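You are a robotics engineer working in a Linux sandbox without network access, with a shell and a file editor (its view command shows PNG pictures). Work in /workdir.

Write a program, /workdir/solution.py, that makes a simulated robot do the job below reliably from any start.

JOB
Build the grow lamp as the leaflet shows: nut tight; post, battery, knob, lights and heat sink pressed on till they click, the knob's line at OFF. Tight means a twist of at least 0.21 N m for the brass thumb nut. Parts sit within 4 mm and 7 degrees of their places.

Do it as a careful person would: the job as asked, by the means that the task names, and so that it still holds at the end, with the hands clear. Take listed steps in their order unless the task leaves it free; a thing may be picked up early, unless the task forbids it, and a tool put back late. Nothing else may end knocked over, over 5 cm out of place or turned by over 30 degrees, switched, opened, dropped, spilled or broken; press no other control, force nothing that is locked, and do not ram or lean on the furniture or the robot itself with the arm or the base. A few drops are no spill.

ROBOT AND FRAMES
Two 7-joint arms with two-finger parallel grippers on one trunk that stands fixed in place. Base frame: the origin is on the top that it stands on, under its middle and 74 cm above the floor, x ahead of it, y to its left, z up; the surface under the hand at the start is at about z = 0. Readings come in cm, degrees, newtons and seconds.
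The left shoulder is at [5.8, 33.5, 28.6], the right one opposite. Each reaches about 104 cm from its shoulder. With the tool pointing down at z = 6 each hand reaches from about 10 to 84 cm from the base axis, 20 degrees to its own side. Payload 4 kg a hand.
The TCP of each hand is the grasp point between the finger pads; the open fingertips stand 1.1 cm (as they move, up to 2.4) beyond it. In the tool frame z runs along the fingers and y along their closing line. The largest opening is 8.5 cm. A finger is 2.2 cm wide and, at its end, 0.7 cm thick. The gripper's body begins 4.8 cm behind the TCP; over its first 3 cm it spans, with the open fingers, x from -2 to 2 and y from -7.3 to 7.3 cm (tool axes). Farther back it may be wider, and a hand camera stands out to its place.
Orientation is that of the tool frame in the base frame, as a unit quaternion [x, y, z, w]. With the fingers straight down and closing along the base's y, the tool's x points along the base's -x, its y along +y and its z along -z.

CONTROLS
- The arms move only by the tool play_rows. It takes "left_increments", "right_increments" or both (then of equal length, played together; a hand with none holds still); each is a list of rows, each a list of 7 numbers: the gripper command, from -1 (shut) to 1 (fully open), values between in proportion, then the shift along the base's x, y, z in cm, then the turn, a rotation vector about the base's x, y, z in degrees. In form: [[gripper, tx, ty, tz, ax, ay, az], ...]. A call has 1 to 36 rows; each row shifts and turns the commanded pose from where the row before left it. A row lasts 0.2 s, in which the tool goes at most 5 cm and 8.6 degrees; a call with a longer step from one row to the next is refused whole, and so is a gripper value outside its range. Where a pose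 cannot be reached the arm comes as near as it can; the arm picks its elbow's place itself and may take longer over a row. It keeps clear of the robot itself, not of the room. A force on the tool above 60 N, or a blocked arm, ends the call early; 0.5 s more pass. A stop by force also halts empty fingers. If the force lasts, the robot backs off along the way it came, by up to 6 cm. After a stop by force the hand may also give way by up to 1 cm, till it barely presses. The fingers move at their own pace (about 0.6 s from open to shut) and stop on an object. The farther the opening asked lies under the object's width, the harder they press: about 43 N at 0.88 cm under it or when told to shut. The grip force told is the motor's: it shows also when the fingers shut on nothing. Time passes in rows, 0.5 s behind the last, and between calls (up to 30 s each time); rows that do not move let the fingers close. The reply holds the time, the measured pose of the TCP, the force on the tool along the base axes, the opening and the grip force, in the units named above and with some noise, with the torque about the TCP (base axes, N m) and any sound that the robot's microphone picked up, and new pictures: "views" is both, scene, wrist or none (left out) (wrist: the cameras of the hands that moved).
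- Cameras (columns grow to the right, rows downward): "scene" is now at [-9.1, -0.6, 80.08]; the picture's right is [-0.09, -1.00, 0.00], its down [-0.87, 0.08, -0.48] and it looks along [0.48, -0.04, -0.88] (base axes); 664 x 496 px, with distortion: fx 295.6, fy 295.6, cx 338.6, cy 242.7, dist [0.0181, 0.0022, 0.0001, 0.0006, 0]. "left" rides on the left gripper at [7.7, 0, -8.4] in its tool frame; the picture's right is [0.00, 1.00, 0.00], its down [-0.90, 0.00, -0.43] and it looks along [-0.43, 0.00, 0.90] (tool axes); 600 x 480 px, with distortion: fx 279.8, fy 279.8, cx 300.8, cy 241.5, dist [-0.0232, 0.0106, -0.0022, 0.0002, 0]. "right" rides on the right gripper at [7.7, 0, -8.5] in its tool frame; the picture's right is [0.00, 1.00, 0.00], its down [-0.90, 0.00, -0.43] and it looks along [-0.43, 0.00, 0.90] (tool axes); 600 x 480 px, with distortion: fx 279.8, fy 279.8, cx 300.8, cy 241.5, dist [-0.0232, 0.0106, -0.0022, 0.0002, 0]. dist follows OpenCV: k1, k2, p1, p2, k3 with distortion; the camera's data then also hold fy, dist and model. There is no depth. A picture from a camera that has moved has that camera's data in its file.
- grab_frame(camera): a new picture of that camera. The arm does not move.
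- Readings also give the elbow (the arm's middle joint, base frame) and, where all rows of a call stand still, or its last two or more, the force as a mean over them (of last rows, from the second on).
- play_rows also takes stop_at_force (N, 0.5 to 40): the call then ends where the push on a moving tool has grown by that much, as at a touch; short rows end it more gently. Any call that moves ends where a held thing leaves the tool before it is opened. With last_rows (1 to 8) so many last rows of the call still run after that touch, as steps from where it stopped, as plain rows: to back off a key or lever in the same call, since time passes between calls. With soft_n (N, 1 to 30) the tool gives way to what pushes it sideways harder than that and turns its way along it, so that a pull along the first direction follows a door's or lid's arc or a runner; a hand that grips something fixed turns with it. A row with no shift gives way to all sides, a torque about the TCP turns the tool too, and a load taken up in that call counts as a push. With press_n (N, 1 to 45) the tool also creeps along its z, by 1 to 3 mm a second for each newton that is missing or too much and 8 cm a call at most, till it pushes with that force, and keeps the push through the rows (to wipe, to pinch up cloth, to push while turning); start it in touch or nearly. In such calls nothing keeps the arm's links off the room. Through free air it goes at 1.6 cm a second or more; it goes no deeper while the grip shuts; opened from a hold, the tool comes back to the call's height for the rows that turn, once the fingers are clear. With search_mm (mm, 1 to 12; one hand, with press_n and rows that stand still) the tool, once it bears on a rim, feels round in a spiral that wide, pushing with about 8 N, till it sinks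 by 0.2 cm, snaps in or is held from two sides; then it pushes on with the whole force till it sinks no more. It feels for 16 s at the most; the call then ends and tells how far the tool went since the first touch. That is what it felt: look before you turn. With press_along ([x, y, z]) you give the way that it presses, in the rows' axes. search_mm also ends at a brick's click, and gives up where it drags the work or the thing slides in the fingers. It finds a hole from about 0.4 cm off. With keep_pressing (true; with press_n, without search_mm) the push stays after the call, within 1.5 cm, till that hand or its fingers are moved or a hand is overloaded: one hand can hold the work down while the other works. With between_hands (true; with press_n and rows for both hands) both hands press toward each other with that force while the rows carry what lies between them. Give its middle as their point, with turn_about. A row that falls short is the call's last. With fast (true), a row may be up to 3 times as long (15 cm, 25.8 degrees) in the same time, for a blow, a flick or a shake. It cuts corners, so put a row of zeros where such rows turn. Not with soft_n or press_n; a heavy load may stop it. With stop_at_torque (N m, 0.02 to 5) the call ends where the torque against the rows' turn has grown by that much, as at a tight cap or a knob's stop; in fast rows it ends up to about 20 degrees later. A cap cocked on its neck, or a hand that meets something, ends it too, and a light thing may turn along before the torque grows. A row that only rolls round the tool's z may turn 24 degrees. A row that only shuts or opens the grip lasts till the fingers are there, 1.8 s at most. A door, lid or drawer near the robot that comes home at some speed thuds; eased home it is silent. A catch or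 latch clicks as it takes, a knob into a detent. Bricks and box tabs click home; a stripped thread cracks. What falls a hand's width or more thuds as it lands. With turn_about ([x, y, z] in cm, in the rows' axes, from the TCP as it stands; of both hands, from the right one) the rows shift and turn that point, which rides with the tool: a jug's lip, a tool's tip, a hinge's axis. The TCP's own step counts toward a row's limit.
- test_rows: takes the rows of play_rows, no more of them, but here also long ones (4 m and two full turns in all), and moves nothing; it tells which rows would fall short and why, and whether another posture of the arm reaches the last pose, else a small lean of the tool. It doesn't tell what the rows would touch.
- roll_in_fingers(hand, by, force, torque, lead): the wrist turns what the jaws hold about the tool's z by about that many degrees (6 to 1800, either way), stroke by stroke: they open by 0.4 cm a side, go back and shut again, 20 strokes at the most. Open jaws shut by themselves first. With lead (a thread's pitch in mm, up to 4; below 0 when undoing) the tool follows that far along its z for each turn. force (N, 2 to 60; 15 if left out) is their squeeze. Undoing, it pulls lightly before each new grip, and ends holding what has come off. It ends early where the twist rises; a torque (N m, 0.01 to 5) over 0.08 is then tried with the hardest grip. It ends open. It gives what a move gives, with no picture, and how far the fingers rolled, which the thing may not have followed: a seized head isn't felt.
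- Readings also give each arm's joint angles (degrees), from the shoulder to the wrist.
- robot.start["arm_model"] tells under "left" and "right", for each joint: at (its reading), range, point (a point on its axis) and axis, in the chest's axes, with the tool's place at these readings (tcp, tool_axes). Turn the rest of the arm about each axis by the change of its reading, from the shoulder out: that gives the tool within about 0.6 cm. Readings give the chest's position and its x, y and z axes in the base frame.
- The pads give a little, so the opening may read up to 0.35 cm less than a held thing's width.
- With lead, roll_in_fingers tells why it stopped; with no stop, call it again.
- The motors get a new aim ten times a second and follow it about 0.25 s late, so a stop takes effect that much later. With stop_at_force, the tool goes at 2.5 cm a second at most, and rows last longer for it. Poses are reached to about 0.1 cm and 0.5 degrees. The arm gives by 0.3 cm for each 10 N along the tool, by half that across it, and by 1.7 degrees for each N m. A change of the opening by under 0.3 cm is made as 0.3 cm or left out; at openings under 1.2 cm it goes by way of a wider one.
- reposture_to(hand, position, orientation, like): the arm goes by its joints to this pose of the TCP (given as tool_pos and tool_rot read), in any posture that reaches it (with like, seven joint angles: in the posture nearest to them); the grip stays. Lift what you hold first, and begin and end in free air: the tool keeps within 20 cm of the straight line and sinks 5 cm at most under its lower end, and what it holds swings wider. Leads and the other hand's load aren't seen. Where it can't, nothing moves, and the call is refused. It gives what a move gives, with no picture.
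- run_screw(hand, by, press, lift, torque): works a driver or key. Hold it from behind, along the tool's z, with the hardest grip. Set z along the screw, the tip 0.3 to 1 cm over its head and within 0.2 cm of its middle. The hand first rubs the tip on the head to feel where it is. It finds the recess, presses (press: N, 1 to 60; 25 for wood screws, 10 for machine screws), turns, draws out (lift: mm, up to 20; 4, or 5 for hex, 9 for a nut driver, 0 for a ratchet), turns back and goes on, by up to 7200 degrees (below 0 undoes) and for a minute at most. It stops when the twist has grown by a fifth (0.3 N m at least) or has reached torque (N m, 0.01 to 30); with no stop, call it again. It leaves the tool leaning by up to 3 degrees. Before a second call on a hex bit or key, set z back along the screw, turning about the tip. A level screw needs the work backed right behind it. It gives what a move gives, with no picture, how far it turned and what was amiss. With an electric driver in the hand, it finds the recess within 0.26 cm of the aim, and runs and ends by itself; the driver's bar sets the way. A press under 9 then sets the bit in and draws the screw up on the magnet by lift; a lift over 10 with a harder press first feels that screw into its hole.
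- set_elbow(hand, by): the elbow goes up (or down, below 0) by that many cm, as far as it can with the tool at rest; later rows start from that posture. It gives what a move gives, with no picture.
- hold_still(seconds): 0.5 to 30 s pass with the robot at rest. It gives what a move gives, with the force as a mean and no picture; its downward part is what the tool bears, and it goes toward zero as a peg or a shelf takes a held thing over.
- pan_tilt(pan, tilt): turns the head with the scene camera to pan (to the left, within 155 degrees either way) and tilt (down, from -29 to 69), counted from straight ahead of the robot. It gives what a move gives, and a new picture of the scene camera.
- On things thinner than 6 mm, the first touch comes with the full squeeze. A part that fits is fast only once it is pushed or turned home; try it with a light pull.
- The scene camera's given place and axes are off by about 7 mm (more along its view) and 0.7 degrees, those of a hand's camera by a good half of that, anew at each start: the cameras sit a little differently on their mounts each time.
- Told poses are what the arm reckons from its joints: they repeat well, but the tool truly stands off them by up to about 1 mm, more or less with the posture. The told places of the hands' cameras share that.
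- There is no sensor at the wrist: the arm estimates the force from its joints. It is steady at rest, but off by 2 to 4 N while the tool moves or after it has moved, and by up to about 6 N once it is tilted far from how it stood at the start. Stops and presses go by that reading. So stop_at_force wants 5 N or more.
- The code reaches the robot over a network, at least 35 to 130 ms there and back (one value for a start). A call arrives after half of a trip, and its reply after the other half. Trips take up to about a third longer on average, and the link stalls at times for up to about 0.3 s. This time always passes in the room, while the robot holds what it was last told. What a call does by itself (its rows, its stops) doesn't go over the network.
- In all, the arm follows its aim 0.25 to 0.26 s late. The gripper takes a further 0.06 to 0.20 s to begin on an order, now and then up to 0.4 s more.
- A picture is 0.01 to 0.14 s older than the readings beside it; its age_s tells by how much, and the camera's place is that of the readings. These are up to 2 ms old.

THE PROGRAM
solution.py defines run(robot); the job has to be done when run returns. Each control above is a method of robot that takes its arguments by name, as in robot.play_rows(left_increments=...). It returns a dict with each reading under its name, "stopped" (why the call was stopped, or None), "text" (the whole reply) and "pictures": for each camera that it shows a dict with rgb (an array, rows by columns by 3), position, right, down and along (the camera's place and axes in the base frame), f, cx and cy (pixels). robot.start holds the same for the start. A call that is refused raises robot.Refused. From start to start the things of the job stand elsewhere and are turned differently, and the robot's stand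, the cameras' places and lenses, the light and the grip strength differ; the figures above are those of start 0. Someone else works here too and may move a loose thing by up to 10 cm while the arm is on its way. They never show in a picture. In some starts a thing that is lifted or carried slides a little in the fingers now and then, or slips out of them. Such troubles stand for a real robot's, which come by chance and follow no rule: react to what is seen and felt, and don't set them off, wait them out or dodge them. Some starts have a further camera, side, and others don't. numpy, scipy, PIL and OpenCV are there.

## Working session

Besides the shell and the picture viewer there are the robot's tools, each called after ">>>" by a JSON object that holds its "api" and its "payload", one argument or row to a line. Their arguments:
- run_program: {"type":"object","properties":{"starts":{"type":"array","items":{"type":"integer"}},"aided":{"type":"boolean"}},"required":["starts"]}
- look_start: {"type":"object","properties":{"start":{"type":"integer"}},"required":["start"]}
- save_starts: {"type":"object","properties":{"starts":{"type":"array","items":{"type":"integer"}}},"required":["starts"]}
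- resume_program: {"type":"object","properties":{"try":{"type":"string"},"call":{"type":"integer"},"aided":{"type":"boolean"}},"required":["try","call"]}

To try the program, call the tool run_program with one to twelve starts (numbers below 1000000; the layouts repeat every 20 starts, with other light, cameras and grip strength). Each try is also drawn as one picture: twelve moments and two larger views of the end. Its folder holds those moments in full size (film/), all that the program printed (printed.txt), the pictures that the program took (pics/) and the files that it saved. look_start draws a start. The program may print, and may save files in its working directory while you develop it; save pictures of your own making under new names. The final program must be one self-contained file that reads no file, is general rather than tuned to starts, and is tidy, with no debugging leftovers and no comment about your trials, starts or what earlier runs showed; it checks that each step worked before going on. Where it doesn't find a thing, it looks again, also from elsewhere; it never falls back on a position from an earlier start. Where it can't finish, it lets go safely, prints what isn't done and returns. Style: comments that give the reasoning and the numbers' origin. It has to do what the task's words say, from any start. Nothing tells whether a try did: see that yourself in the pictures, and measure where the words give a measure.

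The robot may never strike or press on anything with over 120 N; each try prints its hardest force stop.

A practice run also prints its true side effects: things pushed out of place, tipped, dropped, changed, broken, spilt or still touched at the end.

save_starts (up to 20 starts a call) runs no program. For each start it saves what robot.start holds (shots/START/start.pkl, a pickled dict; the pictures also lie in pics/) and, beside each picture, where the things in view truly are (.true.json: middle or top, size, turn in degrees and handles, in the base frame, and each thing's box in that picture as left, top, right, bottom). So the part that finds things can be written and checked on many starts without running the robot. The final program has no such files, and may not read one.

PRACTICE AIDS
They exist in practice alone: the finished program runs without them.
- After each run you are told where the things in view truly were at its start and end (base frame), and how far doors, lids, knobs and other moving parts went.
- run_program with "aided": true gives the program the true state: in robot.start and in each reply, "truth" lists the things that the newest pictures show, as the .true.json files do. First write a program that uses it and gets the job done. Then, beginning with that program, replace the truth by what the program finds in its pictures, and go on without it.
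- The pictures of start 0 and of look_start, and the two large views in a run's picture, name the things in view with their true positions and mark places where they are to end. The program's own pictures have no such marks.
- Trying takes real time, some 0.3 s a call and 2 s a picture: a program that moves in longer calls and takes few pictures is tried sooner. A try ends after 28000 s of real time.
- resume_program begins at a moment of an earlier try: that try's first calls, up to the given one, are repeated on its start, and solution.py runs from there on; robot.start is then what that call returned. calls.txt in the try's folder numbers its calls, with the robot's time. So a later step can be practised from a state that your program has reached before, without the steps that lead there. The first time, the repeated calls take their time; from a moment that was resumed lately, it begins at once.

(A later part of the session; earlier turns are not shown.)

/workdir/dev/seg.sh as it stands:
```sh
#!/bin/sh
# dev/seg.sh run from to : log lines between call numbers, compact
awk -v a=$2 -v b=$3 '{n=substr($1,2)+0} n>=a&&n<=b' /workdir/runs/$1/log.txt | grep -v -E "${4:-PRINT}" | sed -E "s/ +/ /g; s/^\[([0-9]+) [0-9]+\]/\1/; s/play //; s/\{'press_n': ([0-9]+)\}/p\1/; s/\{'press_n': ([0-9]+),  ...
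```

>>> {"api": "run_program", "payload": {
  "starts": [57,58,59,60,61,62,65,66,67,68],
  "aided": true
}}

```text
start 57: the program ran to its end; ended at 1142 s after 361 calls; force stops 0; side effects: none; picture: runs/038_start57/film.png
truly, at the start (base frame, cm): lamp foot middle [31.3, 3.5, 2.3], turned -179.0 degrees; clay saucer middle [41.4, 35.6, 1.4], turned -92.0 degrees; white lamp head middle [42.5, -25.9, 1.4], turned -90.0 degrees; black spacer middle [26.5, 37.7, 0.8], turned -92.0 degrees; green battery middle [26.0, 24.7, 1.8], turned -92.0 degrees; timer knob middle [32.7, 36.9, 1.3], turned -92.0 degrees; square lamp post middle [36.1, 25.8, 8.7], turned -92.0 degrees; brass thumb nut middle [26.3, 31.7, 1.1], turned -92.0 degrees; red plug-in light middle [26.4, -15.7, 1.5], turned 29.0 degrees; blue plug-in light middle [26.5, -26.0, 1.5], turned -90.0 degrees; white plug-in light middle [23.1, -42.0, 1.1], turned 32.0 degrees; black heat sink middle [34.2, -26.0, 1.6], turned -90.0 degrees; grow lamp leaflet middle [61.1, 4.4, 13.3], turned -91.0 degrees; yellow lamp tray middle [34.3, 31.4, 1.7], turned -92.0 degrees; grey lamp tray middle [35.0, -26.0, 0.7], turned -90.0 degrees; blue towel middle [26.9, 57.0, 2.0], its own corners [[25.0, 57.3, 0.1], [18.5, 52.8, 1.2], [35.0, 51.6, 1.5], [41.3, 53.4, 0.1]], 21% lying open
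truly, at the end (base frame, cm): lamp foot middle [31.3, 3.6, 2.3], turned -179.0 degrees; clay saucer middle [29.9, 1.5, 2.2], turned -1.0 degrees; white lamp head middle [32.4, 1.1, 14.7], turned -180.0 degrees; green battery middle [38.7, 7.9, 2.6], turned -179.0 degrees; timer knob middle [22.7, 7.6, 2.1], turned -179.0 degrees; square lamp post middle [39.8, 1.2, 9.5], turned 1.0 degrees; brass thumb nut middle [39.8, 1.2, 17.2], turned -59.0 degrees; red plug-in light middle [2.8, -5.7, 1.3], turned 171.0 degrees; blue plug-in light middle [26.5, -26.0, 1.5], turned -90.0 degrees; white plug-in light middle [23.1, -42.0, 1.1], turned 32.0 degrees; black heat sink middle [34.2, -26.1, 1.6], turned -90.0 degrees; blue towel middle [26.9, 57.0, 2.0], its own corners [[25.0, 57.3, 0.1], [18.5, 52.8, 1.2], [35.0, 51.6, 1.5], [41.3, 53.4, 0.1]], 21% lying open; drip tube middle [26.5, -57.0, 0.2]; drip tube middle [26.5, -58.9, 0.2]; drip tube middle [26.5, -60.8, 0.2]; drip tube middle [26.5, -62.7, 0.2]
Not done: red light, blue light, white light, heat sink

start 58: the program ran to its end; ended at 306 s after 88 calls; force stops 0; side effects: none; picture: runs/038_start58/film.png
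truly, at the start (base frame, cm): lamp foot middle [27.0, -1.7, 2.3], turned -179.0 degrees; clay saucer middle [35.6, 32.9, 1.4], turned -90.0 degrees; white lamp head middle [36.7, -29.6, 1.4], turned -88.0 degrees; black spacer middle [20.6, 34.5, 0.8], turned -90.0 degrees; green battery middle [20.5, 21.5, 1.8], turned -90.0 degrees; timer knob middle [26.8, 33.9, 1.3], turned -90.0 degrees; square lamp post middle [30.5, 22.9, 8.7], turned -90.0 degrees; brass thumb nut middle [20.6, 28.5, 1.1], turned -90.0 degrees; red plug-in light middle [25.5, -20.6, 1.5], turned -59.0 degrees; blue plug-in light middle [22.8, -31.5, 1.5], turned -171.0 degrees; white plug-in light middle [18.0, -41.6, 1.5], turned 150.0 degrees; black heat sink middle [28.4, -30.0, 1.6], turned -88.0 degrees; grow lamp leaflet middle [55.5, -2.0, 13.3], turned -90.0 degrees; yellow lamp tray middle [28.6, 28.4, 1.7], turned -90.0 degrees; blue towel middle [21.9, 52.0, 2.0], its own corners [[20.0, 52.3, 0.1], [13.5, 47.8, 1.2], [30.0, 46.6, 1.5], [36.3, 48.4, 0.1]], 21% lying open; grey lamp tray middle [29.2, -30.0, 0.7], turned -88.0 degrees
truly, at the end (base frame, cm): lamp foot middle [22.8, 5.8, 2.3], turned -180.0 degrees; clay saucer middle [21.0, 4.6, 2.6], turned -110.0 degrees; white lamp head middle [36.7, -29.6, 1.4], turned -88.0 degrees; black spacer middle [20.6, 34.5, 0.8], turned -90.0 degrees; green battery middle [20.5, 21.5, 1.8], turned -90.0 degrees; timer knob middle [26.8, 33.9, 1.3], turned -90.0 degrees; square lamp post middle [30.5, 22.9, 8.7], turned -90.0 degrees; brass thumb nut middle [20.6, 28.5, 1.1], turned -90.0 degrees; red plug-in light middle [25.5, -20.6, 1.5], turned -59.0 degrees; blue plug-in light middle [22.8, -31.5, 1.5], turned -171.0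 degrees; white plug-in light middle [18.0, -41.6, 1.5], turned 150.0 degrees; black heat sink middle [28.4, -30.0, 1.6], turned -88.0 degrees; tube plug middle [49.3, -62.0, 0.7], turned 90.0 degrees; tube plug middle [49.3, -63.9, 0.7], turned 90.0 degrees; tube plug middle [49.3, -65.8, 0.7], turned 90.0 degrees; blue towel middle [21.9, 52.0, 2.0], its own corners [[20.0, 52.3, 0.1], [13.5, 47.8, 1.2], [30.0, 46.6, 1.5], [36.3, 48.4, 0.1]], 21% lying open
Not done: saucer, battery, knob, post, head, spacer, nut, red light, blue light, white light, heat sink

start 59: the program ran to its end; ended at 1366 s after 474 calls; force stops 0; side effects: none; picture: runs/038_start59/film.png
truly, at the start (base frame, cm): lamp foot middle [26.7, -1.3, 2.3], turned -152.0 degrees; clay saucer middle [36.1, 32.0, 1.4], turned -87.0 degrees; white lamp head middle [37.5, -30.9, 1.4], turned -90.0 degrees; black spacer middle [21.1, 32.7, 0.8], turned -87.0 degrees; green battery middle [21.7, 19.7, 1.8], turned -87.0 degrees; timer knob middle [27.3, 32.5, 1.3], turned -87.0 degrees; square lamp post middle [31.6, 21.7, 8.7], turned -87.0 degrees; brass thumb nut middle [21.4, 26.7, 1.1], turned -87.0 degrees; red plug-in light middle [25.8, -16.0, 1.1], turned -16.0 degrees; blue plug-in light middle [21.5, -31.0, 1.5], turned -90.0 degrees; white plug-in light middle [23.7, -41.1, 1.5], turned -171.0 degrees; black heat sink middle [29.2, -31.0, 1.6], turned -90.0 degrees; grow lamp leaflet middle [55.5, -2.0, 13.3], turned -90.0 degrees; yellow lamp tray middle [29.4, 27.1, 1.7], turned -87.0 degrees; grey lamp tray middle [30.0, -31.0, 0.7], turned -90.0 degrees
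truly, at the end (base frame, cm): lamp foot middle [26.7, -1.3, 2.3], turned -152.0 degrees; clay saucer middle [26.3, -3.8, 2.2], turned 139.0 degrees; white lamp head middle [28.8, -3.0, 14.7], turned -153.0 degrees; black spacer middle [35.5, 0.4, 16.1], turned -149.0 degrees; green battery middle [31.4, 5.9, 2.6], turned -152.0 degrees; timer knob middle [17.2, -1.6, 2.1], turned -153.0 degrees; square lamp post middle [35.4, 0.4, 9.5], turned 118.0 degrees; brass thumb nut middle [35.4, 0.4, 17.2], turned -28.0 degrees; black heat sink middle [26.5, -4.2, 16.3], turned -153.0 degrees; tube plug middle [49.3, -62.0, 0.7], turned 90.0 degrees; tube plug middle [49.3, -63.9, 0.7], turned 90.0 degrees; tube plug middle [49.3, -65.8, 0.7], turned 90.0 degrees; blue towel middle [21.9, 52.0, 2.0], its own corners [[20.0, 52.3, 0.1], [13.4, 47.8, 1.2], [30.0, 46.6, 1.5], [36.3, 48.4, 0.1]], 21% lying open; tube plug middle [49.3, -67.7, 0.7], turned 90.0 degrees; tube plug middle [49.3, -69.6, 0.7], turned 90.0 degrees; drip tube middle [21.5, -62.0, 0.2]
The lamp is built.

start 60: the program ran to its end; ended at 1142 s after 390 calls; force stops 0; side effects: none; picture: runs/038_start60/film.png
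truly, at the start (base frame, cm): lamp foot middle [28.2, -2.4, 2.3], turned -117.0 degrees; clay saucer middle [37.0, 31.5, 1.4], turned -90.0 degrees; white lamp head middle [37.5, -30.9, 1.4], turned -90.0 degrees; black spacer middle [22.0, 33.0, 0.8], turned -90.0 degrees; green battery middle [22.0, 20.0, 1.8], turned -90.0 degrees; timer knob middle [28.2, 32.5, 1.3], turned -90.0 degrees; square lamp post middle [32.0, 21.5, 8.7], turned -90.0 degrees; brass thumb nut middle [22.0, 27.0, 1.1], turned -90.0 degrees; red plug-in light middle [21.5, -24.5, 1.5], turned -90.0 degrees; blue plug-in light middle [21.5, -31.0, 1.5], turned -90.0 degrees; white plug-in light middle [18.6, -36.9, 1.5], turned -101.0 degrees; black heat sink middle [27.5, -28.8, 1.6], turned -82.0 degrees; grow lamp leaflet middle [55.5, -2.0, 13.3], turned -90.0 degrees; yellow lamp tray middle [30.0, 27.0, 1.7], turned -90.0 degrees; grey lamp tray middle [30.0, -31.0, 0.7], turned -90.0 degrees; blue towel middle [21.9, 52.0, 2.0], its own corners [[20.0, 52.3, 0.1], [13.4, 47.8, 1.2], [30.0, 46.6, 1.5], [36.3, 48.4, 0.1]], 21% lying open
truly, at the end (base frame, cm): lamp foot middle [28.3, -2.5, 2.3], turned -117.0 degrees; clay saucer middle [29.4, -4.7, 2.2], turned 115.0 degrees; white lamp head middle [31.1, -2.7, 14.7], turned -116.0 degrees; black spacer middle [34.4, 4.0, 16.1], turned 13.0 degrees; green battery middle [28.0, 6.1, 2.6], turned -117.0 degrees; timer knob middle [20.7, -8.1, 2.1], turned -117.0 degrees; square lamp post middle [34.4, 3.9, 9.5], turned -27.0 degrees; brass thumb nut middle [34.4, 3.9, 17.2], turned -75.0 degrees; black heat sink middle [30.0, -5.0, 16.3], turned -116.0 degrees; tube plug middle [49.3, -62.0, 0.7], turned 90.0 degrees; tube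 plug middle [49.3, -63.9, 0.7], turned 90.0 degrees; tube plug middle [49.3, -65.8, 0.7], turned 90.0 degrees; blue towel middle [21.9, 52.0, 2.0], its own corners [[20.0, 52.3, 0.1], [13.4, 47.8, 1.2], [30.0, 46.6, 1.5], [36.3, 48.4, 0.1]], 21% lying open; tube plug middle [49.3, -67.7, 0.7], turned 90.0 degrees; tube plug middle [49.3, -69.6, 0.7], turned 90.0 degrees; drip tube middle [21.5, -62.0, 0.2]
The lamp is built.

start 61: the program ran to its end; ended at 1231 s after 430 calls; force stops 0; side effects: none; picture: runs/038_start61/film.png
truly, at the start (base frame, cm): lamp foot middle [29.8, 0.0, 2.3], turned -174.0 degrees; clay saucer middle [37.0, 31.5, 1.4], turned -90.0 degrees; white lamp head middle [37.5, -30.9, 1.4], turned -90.0 degrees; black spacer middle [22.0, 33.0, 0.8], turned -90.0 degrees; green battery middle [22.0, 20.0, 1.8], turned -90.0 degrees; timer knob middle [28.2, 32.5, 1.3], turned -90.0 degrees; square lamp post middle [32.0, 21.5, 8.7], turned -90.0 degrees; brass thumb nut middle [22.0, 27.0, 1.1], turned -90.0 degrees; red plug-in light middle [23.2, -20.3, 1.5], turned -124.0 degrees; blue plug-in light middle [21.5, -31.0, 1.5], turned -90.0 degrees; white plug-in light middle [19.6, -40.7, 1.5], turned -159.0 degrees; black heat sink middle [28.5, -32.7, 1.6], turned 90.0 degrees; grow lamp leaflet middle [55.5, -2.0, 13.3], turned -90.0 degrees; yellow lamp tray middle [30.0, 27.0, 1.7], turned -90.0 degrees; grey lamp tray middle [30.0, -31.0, 0.7], turned -90.0 degrees; blue towel middle [21.9, 52.0, 2.0], its own corners [[20.0, 52.3, 0.1], [13.4, 47.8, 1.2], [30.0, 46.6, 1.5], [36.3, 48.4, 0.1]], 21% lying open
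truly, at the end (base frame, cm): lamp foot middle [29.9, 0.0, 2.3], turned -174.0 degrees; clay saucer middle [28.6, -2.1, 2.2], turned 50.0 degrees; white lamp head middle [31.2, -2.4, 14.7], turned -175.0 degrees; black spacer middle [38.7, -1.7, 16.1], turned 136.0 degrees; green battery middle [36.9, 4.9, 2.6], turned -175.0 degrees; timer knob middle [21.0, 3.3, 2.1], turned -174.0 degrees; square lamp post middle [38.6, -1.7, 9.5], turned -84.0 degrees; brass thumb nut middle [38.5, -1.7, 17.2], turned -142.0 degrees; black heat sink middle [28.6, -2.6, 16.3], turned 5.0 degrees; tube plug middle [49.3, -62.0, 0.7], turned 90.0 degrees; tube plug middle [49.3, -63.9, 0.7], turned 90.0 degrees; tube plug middle [49.3, -65.8, 0.7], turned 90.0 degrees; blue towel middle [21.9, 52.0, 2.0], its own corners [[20.0, 52.3, 0.1], [13.4, 47.8, 1.2], [30.0, 46.6, 1.5], [36.3, 48.4, 0.1]], 21% lying open; tube plug middle [49.3, -67.7, 0.7], turned 90.0 degrees; tube plug middle [49.3, -69.6, 0.7], turned 90.0 degrees; drip tube middle [21.5, -62.0, 0.2]
The lamp is built.

start 62: the program ran to its end; ended at 1108 s after 381 calls; force stops 0; side effects: none; picture: runs/038_start62/film.png
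truly, at the start (base frame, cm): lamp foot middle [30.8, -11.0, 2.3], turned 170.0 degrees; clay saucer middle [42.0, 26.5, 1.4], turned -90.0 degrees; white lamp head middle [42.5, -35.9, 1.4], turned -90.0 degrees; black spacer middle [27.0, 28.0, 0.8], turned -90.0 degrees; green battery middle [27.0, 15.0, 1.8], turned -90.0 degrees; timer knob middle [33.2, 27.5, 1.3], turned -90.0 degrees; square lamp post middle [37.0, 16.5, 8.7], turned -90.0 degrees; brass thumb nut middle [27.0, 22.0, 1.1], turned -90.0 degrees; red plug-in light middle [26.5, -29.5, 1.5], turned -90.0 degrees; blue plug-in light middle [28.9, -34.3, 1.5], turned 172.0 degrees; white plug-in light middle [32.6, -46.1, 1.5], turned -102.0 degrees; black heat sink middle [34.2, -36.0, 1.6], turned -90.0 degrees; yellow lamp tray middle [35.0, 22.0, 1.7], turned -90.0 degrees; grow lamp leaflet middle [61.0, -8.0, 13.3], turned -91.0 degrees; grey lamp tray middle [35.0, -36.0, 0.7], turned -90.0 degrees
truly, at the end (base frame, cm): lamp foot middle [30.8, -11.0, 2.3], turned 170.0 degrees; clay saucer middle [29.0, -12.8, 2.2], turned -116.0 degrees; white lamp head middle [31.4, -13.6, 14.7], turned 169.0 degrees; green battery middle [38.9, -8.2, 2.6], turned -10.0 degrees; timer knob middle [23.2, -5.4, 2.1], turned 169.0 degrees; square lamp post middle [38.7, -15.0, 9.5], turned 170.0 degrees; brass thumb nut middle [38.7, -15.0, 17.2], turned -65.0 degrees; red plug-in light middle [32.6, -13.8, 15.2], turned -55.0 degrees; blue plug-in light middle [28.9, -13.1, 15.2], turned 132.0 degrees; black heat sink middle [28.9, -13.1, 16.3], turned -11.0 degrees; blue towel middle [26.9, 47.0, 2.0], its own corners [[25.0, 47.3, 0.1], [18.5, 42.8, 1.2], [35.0, 41.6, 1.5], [41.3, 43.4,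 0.1]], 21% lying open; drip tube middle [26.5, -67.0, 0.2]; drip tube middle [26.5, -68.9, 0.2]; drip tube middle [26.5, -70.8, 0.2]; tube plug middle [54.3, -67.0, 0.7], turned 90.0 degrees; tube plug middle [54.3, -68.9, 0.7], turned 90.0 degrees
The lamp is built.

start 65: the program ran to its end; ended at 1423 s after 495 calls; force stops 0; side effects: none; picture: runs/038_start65/film.png
truly, at the start (base frame, cm): lamp foot middle [30.3, 3.2, 2.3], turned -79.0 degrees; clay saucer middle [41.2, 37.0, 1.4], turned -91.0 degrees; white lamp head middle [42.5, -25.9, 1.4], turned -90.0 degrees; black spacer middle [26.2, 38.7, 0.8], turned -91.0 degrees; green battery middle [26.1, 25.7, 1.8], turned -91.0 degrees; timer knob middle [32.4, 38.1, 1.3], turned -91.0 degrees; square lamp post middle [36.1, 27.1, 8.7], turned -91.0 degrees; brass thumb nut middle [26.2, 32.7, 1.1], turned -91.0 degrees; red plug-in light middle [28.2, -15.2, 1.5], turned -155.0 degrees; blue plug-in light middle [26.5, -26.0, 1.5], turned -90.0 degrees; white plug-in light middle [32.6, -36.8, 1.5], turned 115.0 degrees; black heat sink middle [34.2, -26.0, 1.6], turned -90.0 degrees; grow lamp leaflet middle [60.5, 3.0, 13.3], turned -90.0 degrees; yellow lamp tray middle [34.2, 32.6, 1.7], turned -91.0 degrees; grey lamp tray middle [35.0, -26.0, 0.7], turned -90.0 degrees; blue towel middle [26.9, 57.0, 2.0], its own corners [[25.0, 57.3, 0.1], [18.5, 52.8, 1.2], [35.0, 51.6, 1.5], [41.3, 53.4, 0.1]], 21% lying open
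truly, at the end (base frame, cm): lamp foot middle [30.4, 3.2, 2.3], turned -79.0 degrees; clay saucer middle [32.6, 2.1, 2.2], turned 55.0 degrees; white lamp head middle [32.5, 4.7, 14.7], turned -79.0 degrees; black spacer middle [31.2, 12.1, 16.1], turned -65.0 degrees; green battery middle [24.8, 9.7, 2.6], turned -79.0 degrees; timer knob middle [27.9, -6.0, 2.1], turned -79.0 degrees; square lamp post middle [31.2, 12.0, 9.5], turned -169.0 degrees; brass thumb nut middle [31.2, 12.0, 17.2], turned 41.0 degrees; black heat sink middle [33.0, 2.2, 16.3], turned -80.0 degrees; blue towel middle [26.9, 57.0, 2.0], its own corners [[25.0, 57.3, 0.1], [18.5, 52.8, 1.2], [35.0, 51.6, 1.5], [41.3, 53.4, 0.1]], 21% lying open; drip tube middle [26.5, -57.0, 0.2]; drip tube middle [26.5, -58.9, 0.2]; drip tube middle [26.5, -60.8, 0.2]; drip tube middle [26.5, -62.7, 0.2]; drip tube middle [26.5, -64.6, 0.2]; drip tube middle [26.5, -66.5, 0.2]
The lamp is built.

start 66: the program ran to its end; ended at 1361 s after 470 calls; force stops 0; side effects: none; picture: runs/038_start66/film.png
truly, at the start (base frame, cm): lamp foot middle [30.2, -8.3, 2.3], turned -4.0 degrees; clay saucer middle [35.4, 32.1, 1.4], turned -87.0 degrees; white lamp head middle [37.5, -30.9, 1.4], turned -90.0 degrees; black spacer middle [20.4, 32.9, 0.8], turned -87.0 degrees; green battery middle [21.0, 20.0, 1.8], turned -87.0 degrees; timer knob middle [26.6, 32.7, 1.3], turned -87.0 degrees; square lamp post middle [30.9, 21.9, 8.7], turned -87.0 degrees; brass thumb nut middle [20.7, 27.0, 1.1], turned -87.0 degrees; red plug-in light middle [21.5, -24.5, 1.5], turned -90.0 degrees; blue plug-in light middle [19.2, -38.5, 1.5], turned -85.0 degrees; white plug-in light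 middle [24.6, -46.5, 1.1], turned 131.0 degrees; black heat sink middle [29.2, -31.0, 1.6], turned -90.0 degrees; grow lamp leaflet middle [56.3, -3.2, 13.3], turned -91.0 degrees; yellow lamp tray middle [28.7, 27.3, 1.7], turned -87.0 degrees; grey lamp tray middle [30.0, -31.0, 0.7], turned -90.0 degrees
truly, at the end (base frame, cm): lamp foot middle [30.2, -8.3, 2.3], turned -4.0 degrees; clay saucer middle [31.8, -6.4, 2.2], turned -27.0 degrees; white lamp head middle [29.3, -5.8, 14.7], turned -5.0 degrees; green battery middle [22.4, -12.0, 2.6], turned 176.0 degrees; timer knob middle [38.4, -13.0, 2.1], turned -4.0 degrees; square lamp post middle [21.9, -5.3, 9.5], turned 86.0 degrees; brass thumb nut middle [21.9, -5.3, 17.2], turned -106.0 degrees; black heat sink middle [31.8, -6.0, 16.3], turned -5.0 degrees; tube plug middle [49.3, -62.0, 0.7], turned 90.0 degrees; tube plug middle [49.3, -63.9, 0.7], turned 90.0 degrees; tube plug middle [49.3, -65.8, 0.7], turned 90.0 degrees; blue towel middle [21.9, 52.0, 2.0], its own corners [[20.0, 52.3, 0.1], [13.4, 47.8, 1.2], [30.0, 46.6, 1.5], [36.3, 48.4, 0.1]], 21% lying open; tube plug middle [49.3, -67.7, 0.7], turned 90.0 degrees; tube plug middle [49.3, -69.6, 0.7], turned 90.0 degrees; drip tube middle [21.5, -62.0, 0.2]; tube plug middle [49.3, -71.5, 0.7], turned 90.0 degrees
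The lamp is built.

start 67: the program ran to its end; ended at 1291 s after 437 calls; force stops 0; side effects: none; picture: runs/038_start67/film.png
truly, at the start (base frame, cm): lamp foot middle [26.4, -3.1, 2.3], turned -134.0 degrees; clay saucer middle [35.1, 31.0, 1.4], turned -84.0 degrees; white lamp head middle [37.5, -30.9, 1.4], turned -90.0 degrees; black spacer middle [20.0, 31.0, 0.8], turned -84.0 degrees; green battery middle [21.3, 18.1, 1.8], turned -84.0 degrees; timer knob middle [26.3, 31.1, 1.3], turned -84.0 degrees; square lamp post middle [31.1, 20.6, 8.7], turned -84.0 degrees; brass thumb nut middle [20.6, 25.0, 1.1], turned -84.0 degrees; red plug-in light middle [23.4, -21.5, 1.5], turned -156.0 degrees; blue plug-in light middle [21.5, -31.0, 1.5], turned -90.0 degrees; white plug-in light middle [18.0, -37.4, 1.5], turned -55.0 degrees; black heat sink middle [29.2, -31.0, 1.6], turned -90.0 degrees; grow lamp leaflet middle [56.3, -0.7, 13.3], turned -92.0 degrees; yellow lamp tray middle [28.6, 25.8, 1.7], turned -84.0 degrees; grey lamp tray middle [30.0, -31.0, 0.7], turned -90.0 degrees
truly, at the end (base frame, cm): lamp foot middle [26.4, -3.2, 2.3], turned -134.0 degrees; clay saucer middle [26.8, -5.6, 2.2], turned 171.0 degrees; white lamp head middle [29.0, -4.1, 14.7], turned -133.0 degrees; green battery middle [28.6, 5.2, 2.6], turned -134.0 degrees; timer knob middle [17.5, -6.4, 2.1], turned -134.0 degrees; square lamp post middle [34.1, 1.2, 9.5], turned -44.0 degrees; brass thumb nut middle [34.1, 1.2, 17.2], turned 154.0 degrees; black heat sink middle [27.3, -6.0, 16.3], turned -134.0 degrees; tube plug middle [49.3, -62.0, 0.7], turned 90.0 degrees; tube plug middle [49.3, -63.9, 0.7], turned 90.0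 degrees; tube plug middle [49.3, -65.8, 0.7], turned 90.0 degrees; blue towel middle [21.9, 52.0, 2.0], its own corners [[20.0, 52.3, 0.1], [13.4, 47.8, 1.2], [30.0, 46.6, 1.5], [36.3, 48.4, 0.1]], 21% lying open; tube plug middle [49.3, -67.7, 0.7], turned 90.0 degrees; tube plug middle [49.3, -69.6, 0.7], turned 90.0 degrees; drip tube middle [21.5, -62.0, 0.2]; tube plug middle [49.3, -71.5, 0.7], turned 90.0 degrees
The lamp is built.

start 68: the program ran to its end; ended at 1054 s after 369 calls; force stops 0; side effects: none; picture: runs/038_start68/film.png
truly, at the start (base frame, cm): lamp foot middle [37.8, 1.2, 2.3], turned -108.0 degrees; clay saucer middle [41.0, 37.9, 1.4], turned -89.0 degrees; white lamp head middle [42.5, -25.9, 1.4], turned -90.0 degrees; black spacer middle [26.0, 39.2, 0.8], turned -89.0 degrees; green battery middle [26.1, 26.2, 1.8], turned -89.0 degrees; timer knob middle [32.2, 38.8, 1.3], turned -89.0 degrees; square lamp post middle [36.1, 27.8, 8.7], turned -89.0 degrees; brass thumb nut middle [26.0, 33.2, 1.1], turned -89.0 degrees; red plug-in light middle [30.2, -16.4, 1.5], turned -28.0 degrees; blue plug-in light middle [26.5, -26.0, 1.5], turned -90.0 degrees; white plug-in light middle [31.5, -35.9, 1.5], turned 106.0 degrees; black heat sink middle [34.2, -26.0, 1.6], turned -90.0 degrees; grow lamp leaflet middle [61.0, 2.2, 13.3], turned -90.0 degrees; grey lamp tray middle [35.0, -26.0, 0.7], turned -90.0 degrees; yellow lamp tray middle [34.0, 33.3, 1.7], turned -89.0 degrees
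truly, at the end (base frame, cm): lamp foot middle [36.8, 6.2, 2.3], turned -107.0 degrees; clay saucer middle [38.3, 4.2, 2.2], turned -142.0 degrees; white lamp head middle [39.5, 6.5, 14.7], turned -107.0 degrees; green battery middle [34.9, 14.6, 2.6], turned -106.0 degrees; timer knob middle [30.4, -0.8, 2.1], turned -106.0 degrees; square lamp post middle [41.7, 13.6, 9.5], turned -17.0 degrees; brass thumb nut middle [41.7, 13.6, 17.2], turned -110.0 degrees; black heat sink middle [38.8, 4.0, 16.3], turned 73.0 degrees; blue towel middle [26.9, 57.0, 2.0], its own corners [[25.0, 57.3, 0.1], [18.4, 52.8, 1.2], [35.0, 51.6, 1.5], [41.3, 53.4, 0.1]], 21% lying open; drip tube middle [26.5, -57.0, 0.2]; drip tube middle [26.5, -58.9, 0.2]; drip tube middle [26.5, -60.8, 0.2]; drip tube middle [26.5, -62.7, 0.2]; drip tube middle [26.5, -64.6, 0.2]; drip tube middle [26.5, -66.5, 0.2]; tube plug middle [54.3, -57.0, 0.7], turned 90.0 degrees
The lamp is built.
```

```bash
cd /workdir/dev; cp -r ../src ../src_ctx10b; sh seg.sh 038_start58 45 90 "XXX" 210 | head -50; echo; sh seg.sh 038_start57 230 370 "PRINT|held|ok " 150 | grep -E "search|==|!!|again|DONE|ENDED" | head -20
```

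```text
46 foot 2 FAIL [26.94 -2.11 2.42] y-176.0 t0.0 s0.03 T[22.8 6.0 2.3] y-180 t0
46 == PLAN saucer left direct cost 1.2 slant 0 open 9.6
49 repo l {} [37.97 56.98 27.01] F [-0.1 0.7 -1.4] w 8.52
51 saucer 1 ok [35.83 32.9 1.54] y-0.1 t0.2 s0.84 T[35.6 32.9 1.4] y-90 t0
53 saucer 1 ok [35.86 32.87 1.56] y-0.2 t0.2 s0.84 T[35.6 32.9 1.4] y-90 t0
53 saucer 2 ok [35.85 32.89 1.57] y-0.6 t0.2 s0.83 T[35.6 32.9 1.4] y-90 t0
56 held [35.96 32.82 2.51] y-0.6 t0.3 s0.81 tool [-0.01 0.15 1.06] T[35.7 32.8 2.3] y-90 t0
58 held [27.43 -6.66 4.59] y-14.7 t0.0 s0.85 tool [-0.01 0.15 1.06] T[27.2 -6.6 4.4] y-105 t0
58 foot 1 FAIL [26.94 -1.66 2.23] y-179.1 t0.2 s0.08 T[22.8 6.0 2.3] y-180 t0
64 search foot 3 [22.89 6.18 1.69] y179.9 t0.9 s0.69 T[22.8 6.0 2.3] y-180 t0
66 held [23.22 1.17 4.6] y-17.1 t4.8 s0.69 tool [-0.07 0.25 0.95] T[23.0 1.2 4.4] y-111 t7
66 foot 1 ok [22.94 6.01 2.3] y179.6 t0.5 s0.64 T[22.8 6.0 2.3] y-180 t0
68 held [21.48 4.08 3.55] y-17.3 t1.4 s0.65 tool [-0.07 0.26 0.95] T[21.2 4.0 3.4] y-112 t5
68 foot 2 ok [23.08 5.94 2.44] y-180.0 t0.4 s0.71 T[22.8 6.0 2.3] y-180 t0
68 lined [21.56 4.13 3.17]
70 l {'press_n': 8.0} [21.62 4.12 3.56] F [0.3 1.8 6.6] w 7.56
71 l {'press_n': 12.0 'search_mm': 3} the left tool went since the first touch: [0.05 -0.09 -0.02] [21.66 4.0 3.52] F [0.0 1.5 5.8] w 7.44
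72 l {'press_n': 10.0} [21.63 3.96 3.5] F [-1.0 -0.9 10.5] w 7.44
75 held [23.21 1.05 4.28] y-17.7 t0.6 s0.51 tool [-0.18 0.18 0.91] T[23.1 0.9 4.3] y-114 t8
75 foot 1 ok [23.01 5.95 2.42] y179.9 t0.2 s0.77 T[22.8 6.0 2.3] y-180 t0
77 held [21.67 3.89 3.78] y-18.7 t5.9 s0.82 tool [-0.13 0.37 0.71] T[21.4 3.9 3.6] y-114 t7
77 foot 2 ok [23.01 5.94 2.42] y179.9 t0.3 s0.74 T[22.8 6.0 2.3] y-180 t0
79 held [21.48 3.95 3.63] y-19.3 t0.8 s0.86 tool [-0.14 0.38 0.72] T[21.2 4.0 3.5] y-114 t1
79 foot 3 ok [23.02 5.93 2.41] y179.9 t0.3 s0.71 T[22.8 6.0 2.3] y-180 t0
79 lined [21.51 4.19 2.99]
81 l {'press_n': 13.0} [21.47 4.2 4.03] F [-3.3 3.9 12.3] w 7.44
82 l {'press_n': 12.0 'search_mm': 3} the left tool went since the first touch: [-0.23 0.7 -0.31] [21.21 4.87 3.74] F [-2.1 4.3 7.5] w 7.44
83 l {'press_n': 10.0} [21.21 4.88 3.72] F [-2.7 3.1 9.6] w 7.44
84 !! SETBACK in insert it does not go in
84 PRINT saucer: it does not go in
84 !! SETBACK in put_away there is no place to leave it
84 PRINT saucer: there is no place to leave it
84 !! SETBACK in put_away there is no place to leave it
84 PRINT saucer: there is no place to leave it
84 !! SETBACK in put_away there is no place to leave it
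84 PRINT saucer: there is no place to leave it
84 !! SETBACK in put_away there is no place to leave it
84 PRINT saucer: there is no place to leave it
84 !! SETBACK in put_away there is no place to leave it
84 PRINT saucer: there is no place to leave it
84 !! SETBACK in put_away there is no place to leave it
84 PRINT saucer: there is no place to leave it
84 !! SETBACK in put_away there is no place to leave it
84 PRINT saucer: there is no place to leave it
84 !! SETBACK in put_away there is no place to leave it
84 PRINT saucer: there is no place to leave it
84 !! SETBACK in put_away there is no place to leave it
84 PRINT saucer: there is no place to leave it
84 !! SETBACK in put_away there is no place to leave it
84 PRINT saucer: there is no place to leave it

243 DONE head T[32.4 1.1 14.5] y-179 t2 cpu 154 mb 407
249 again: saucer checked [0.08 -0.03 0.03 0.] T[29.9 1.5 2.2] y-1 t0
249 == PLAN spacer right direct cost 3.7 slant 10 open 4.0
266 DONE spacer T[39.9 1.2 16.2] y-166 t3 cpu 158 mb 407
266 == PLAN nut right direct cost 0.8 slant 0 open 4.8
287 DONE nut T[39.8 1.2 17.2] y-59 t0 cpu 161 mb 407
287 == PLAN red light left direct cost 1.2 slant 0 open 4.4
299 INJECTED again red light [32.88 -4.71 19.27]
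299 !! SETBACK in route it slipped out of the fingers
306 search red light 3 [42.04 11.83 1.5] y100.1 t2.9 s0.52 | [42.28 12.1 1.3] y105.8 t90.0 s0.38 T[2.8 -5.7 1.3] y171 t90
314 search red light 3 T[2.8 -5.7 1.3] y171 t90
348 search red light 14 [2.94 -5.8 1.23] y171.4 t90.0 s0.68 | [2.85 -6.1 0.96] y156.3 t59.1 s0.47 T[2.8 -5.7 1.3] y171 t90
357 search red light 3 [2.99 -5.79 1.22] y169.6 t90.0 s0.67 | [2.95 -5.79 1.24] y178.7 t90.0 s0.59 T[2.8 -5.7 1.3] y171 t90
357 == NOGRIP red light
357 !! SETBACK in plan_drag no finger reaches it
357 == NOGRIP red light
357 !! SETBACK in plan_drag no finger reaches it
```

```bash
cd /workdir; ls; wc -l src/*.py
```

```text
__pycache__
dev
mk.sh
pics
runs
shots
solution.py
src
src_ctx10a
src_ctx10b
src_ctx4
src_ctx6a
src_ctx7a
src_ctx7b
src_ctx9a
start0
view
   228 src/10_geometry.py
    45 src/20_shapes.py
   234 src/25_kit.py
   322 src/30_vision.py
   267 src/35_search.py
   208 src/50_arm.py
   138 src/60_scene.py
   195 src/70_plan.py
   631 src/80_job.py
  2268 total
```

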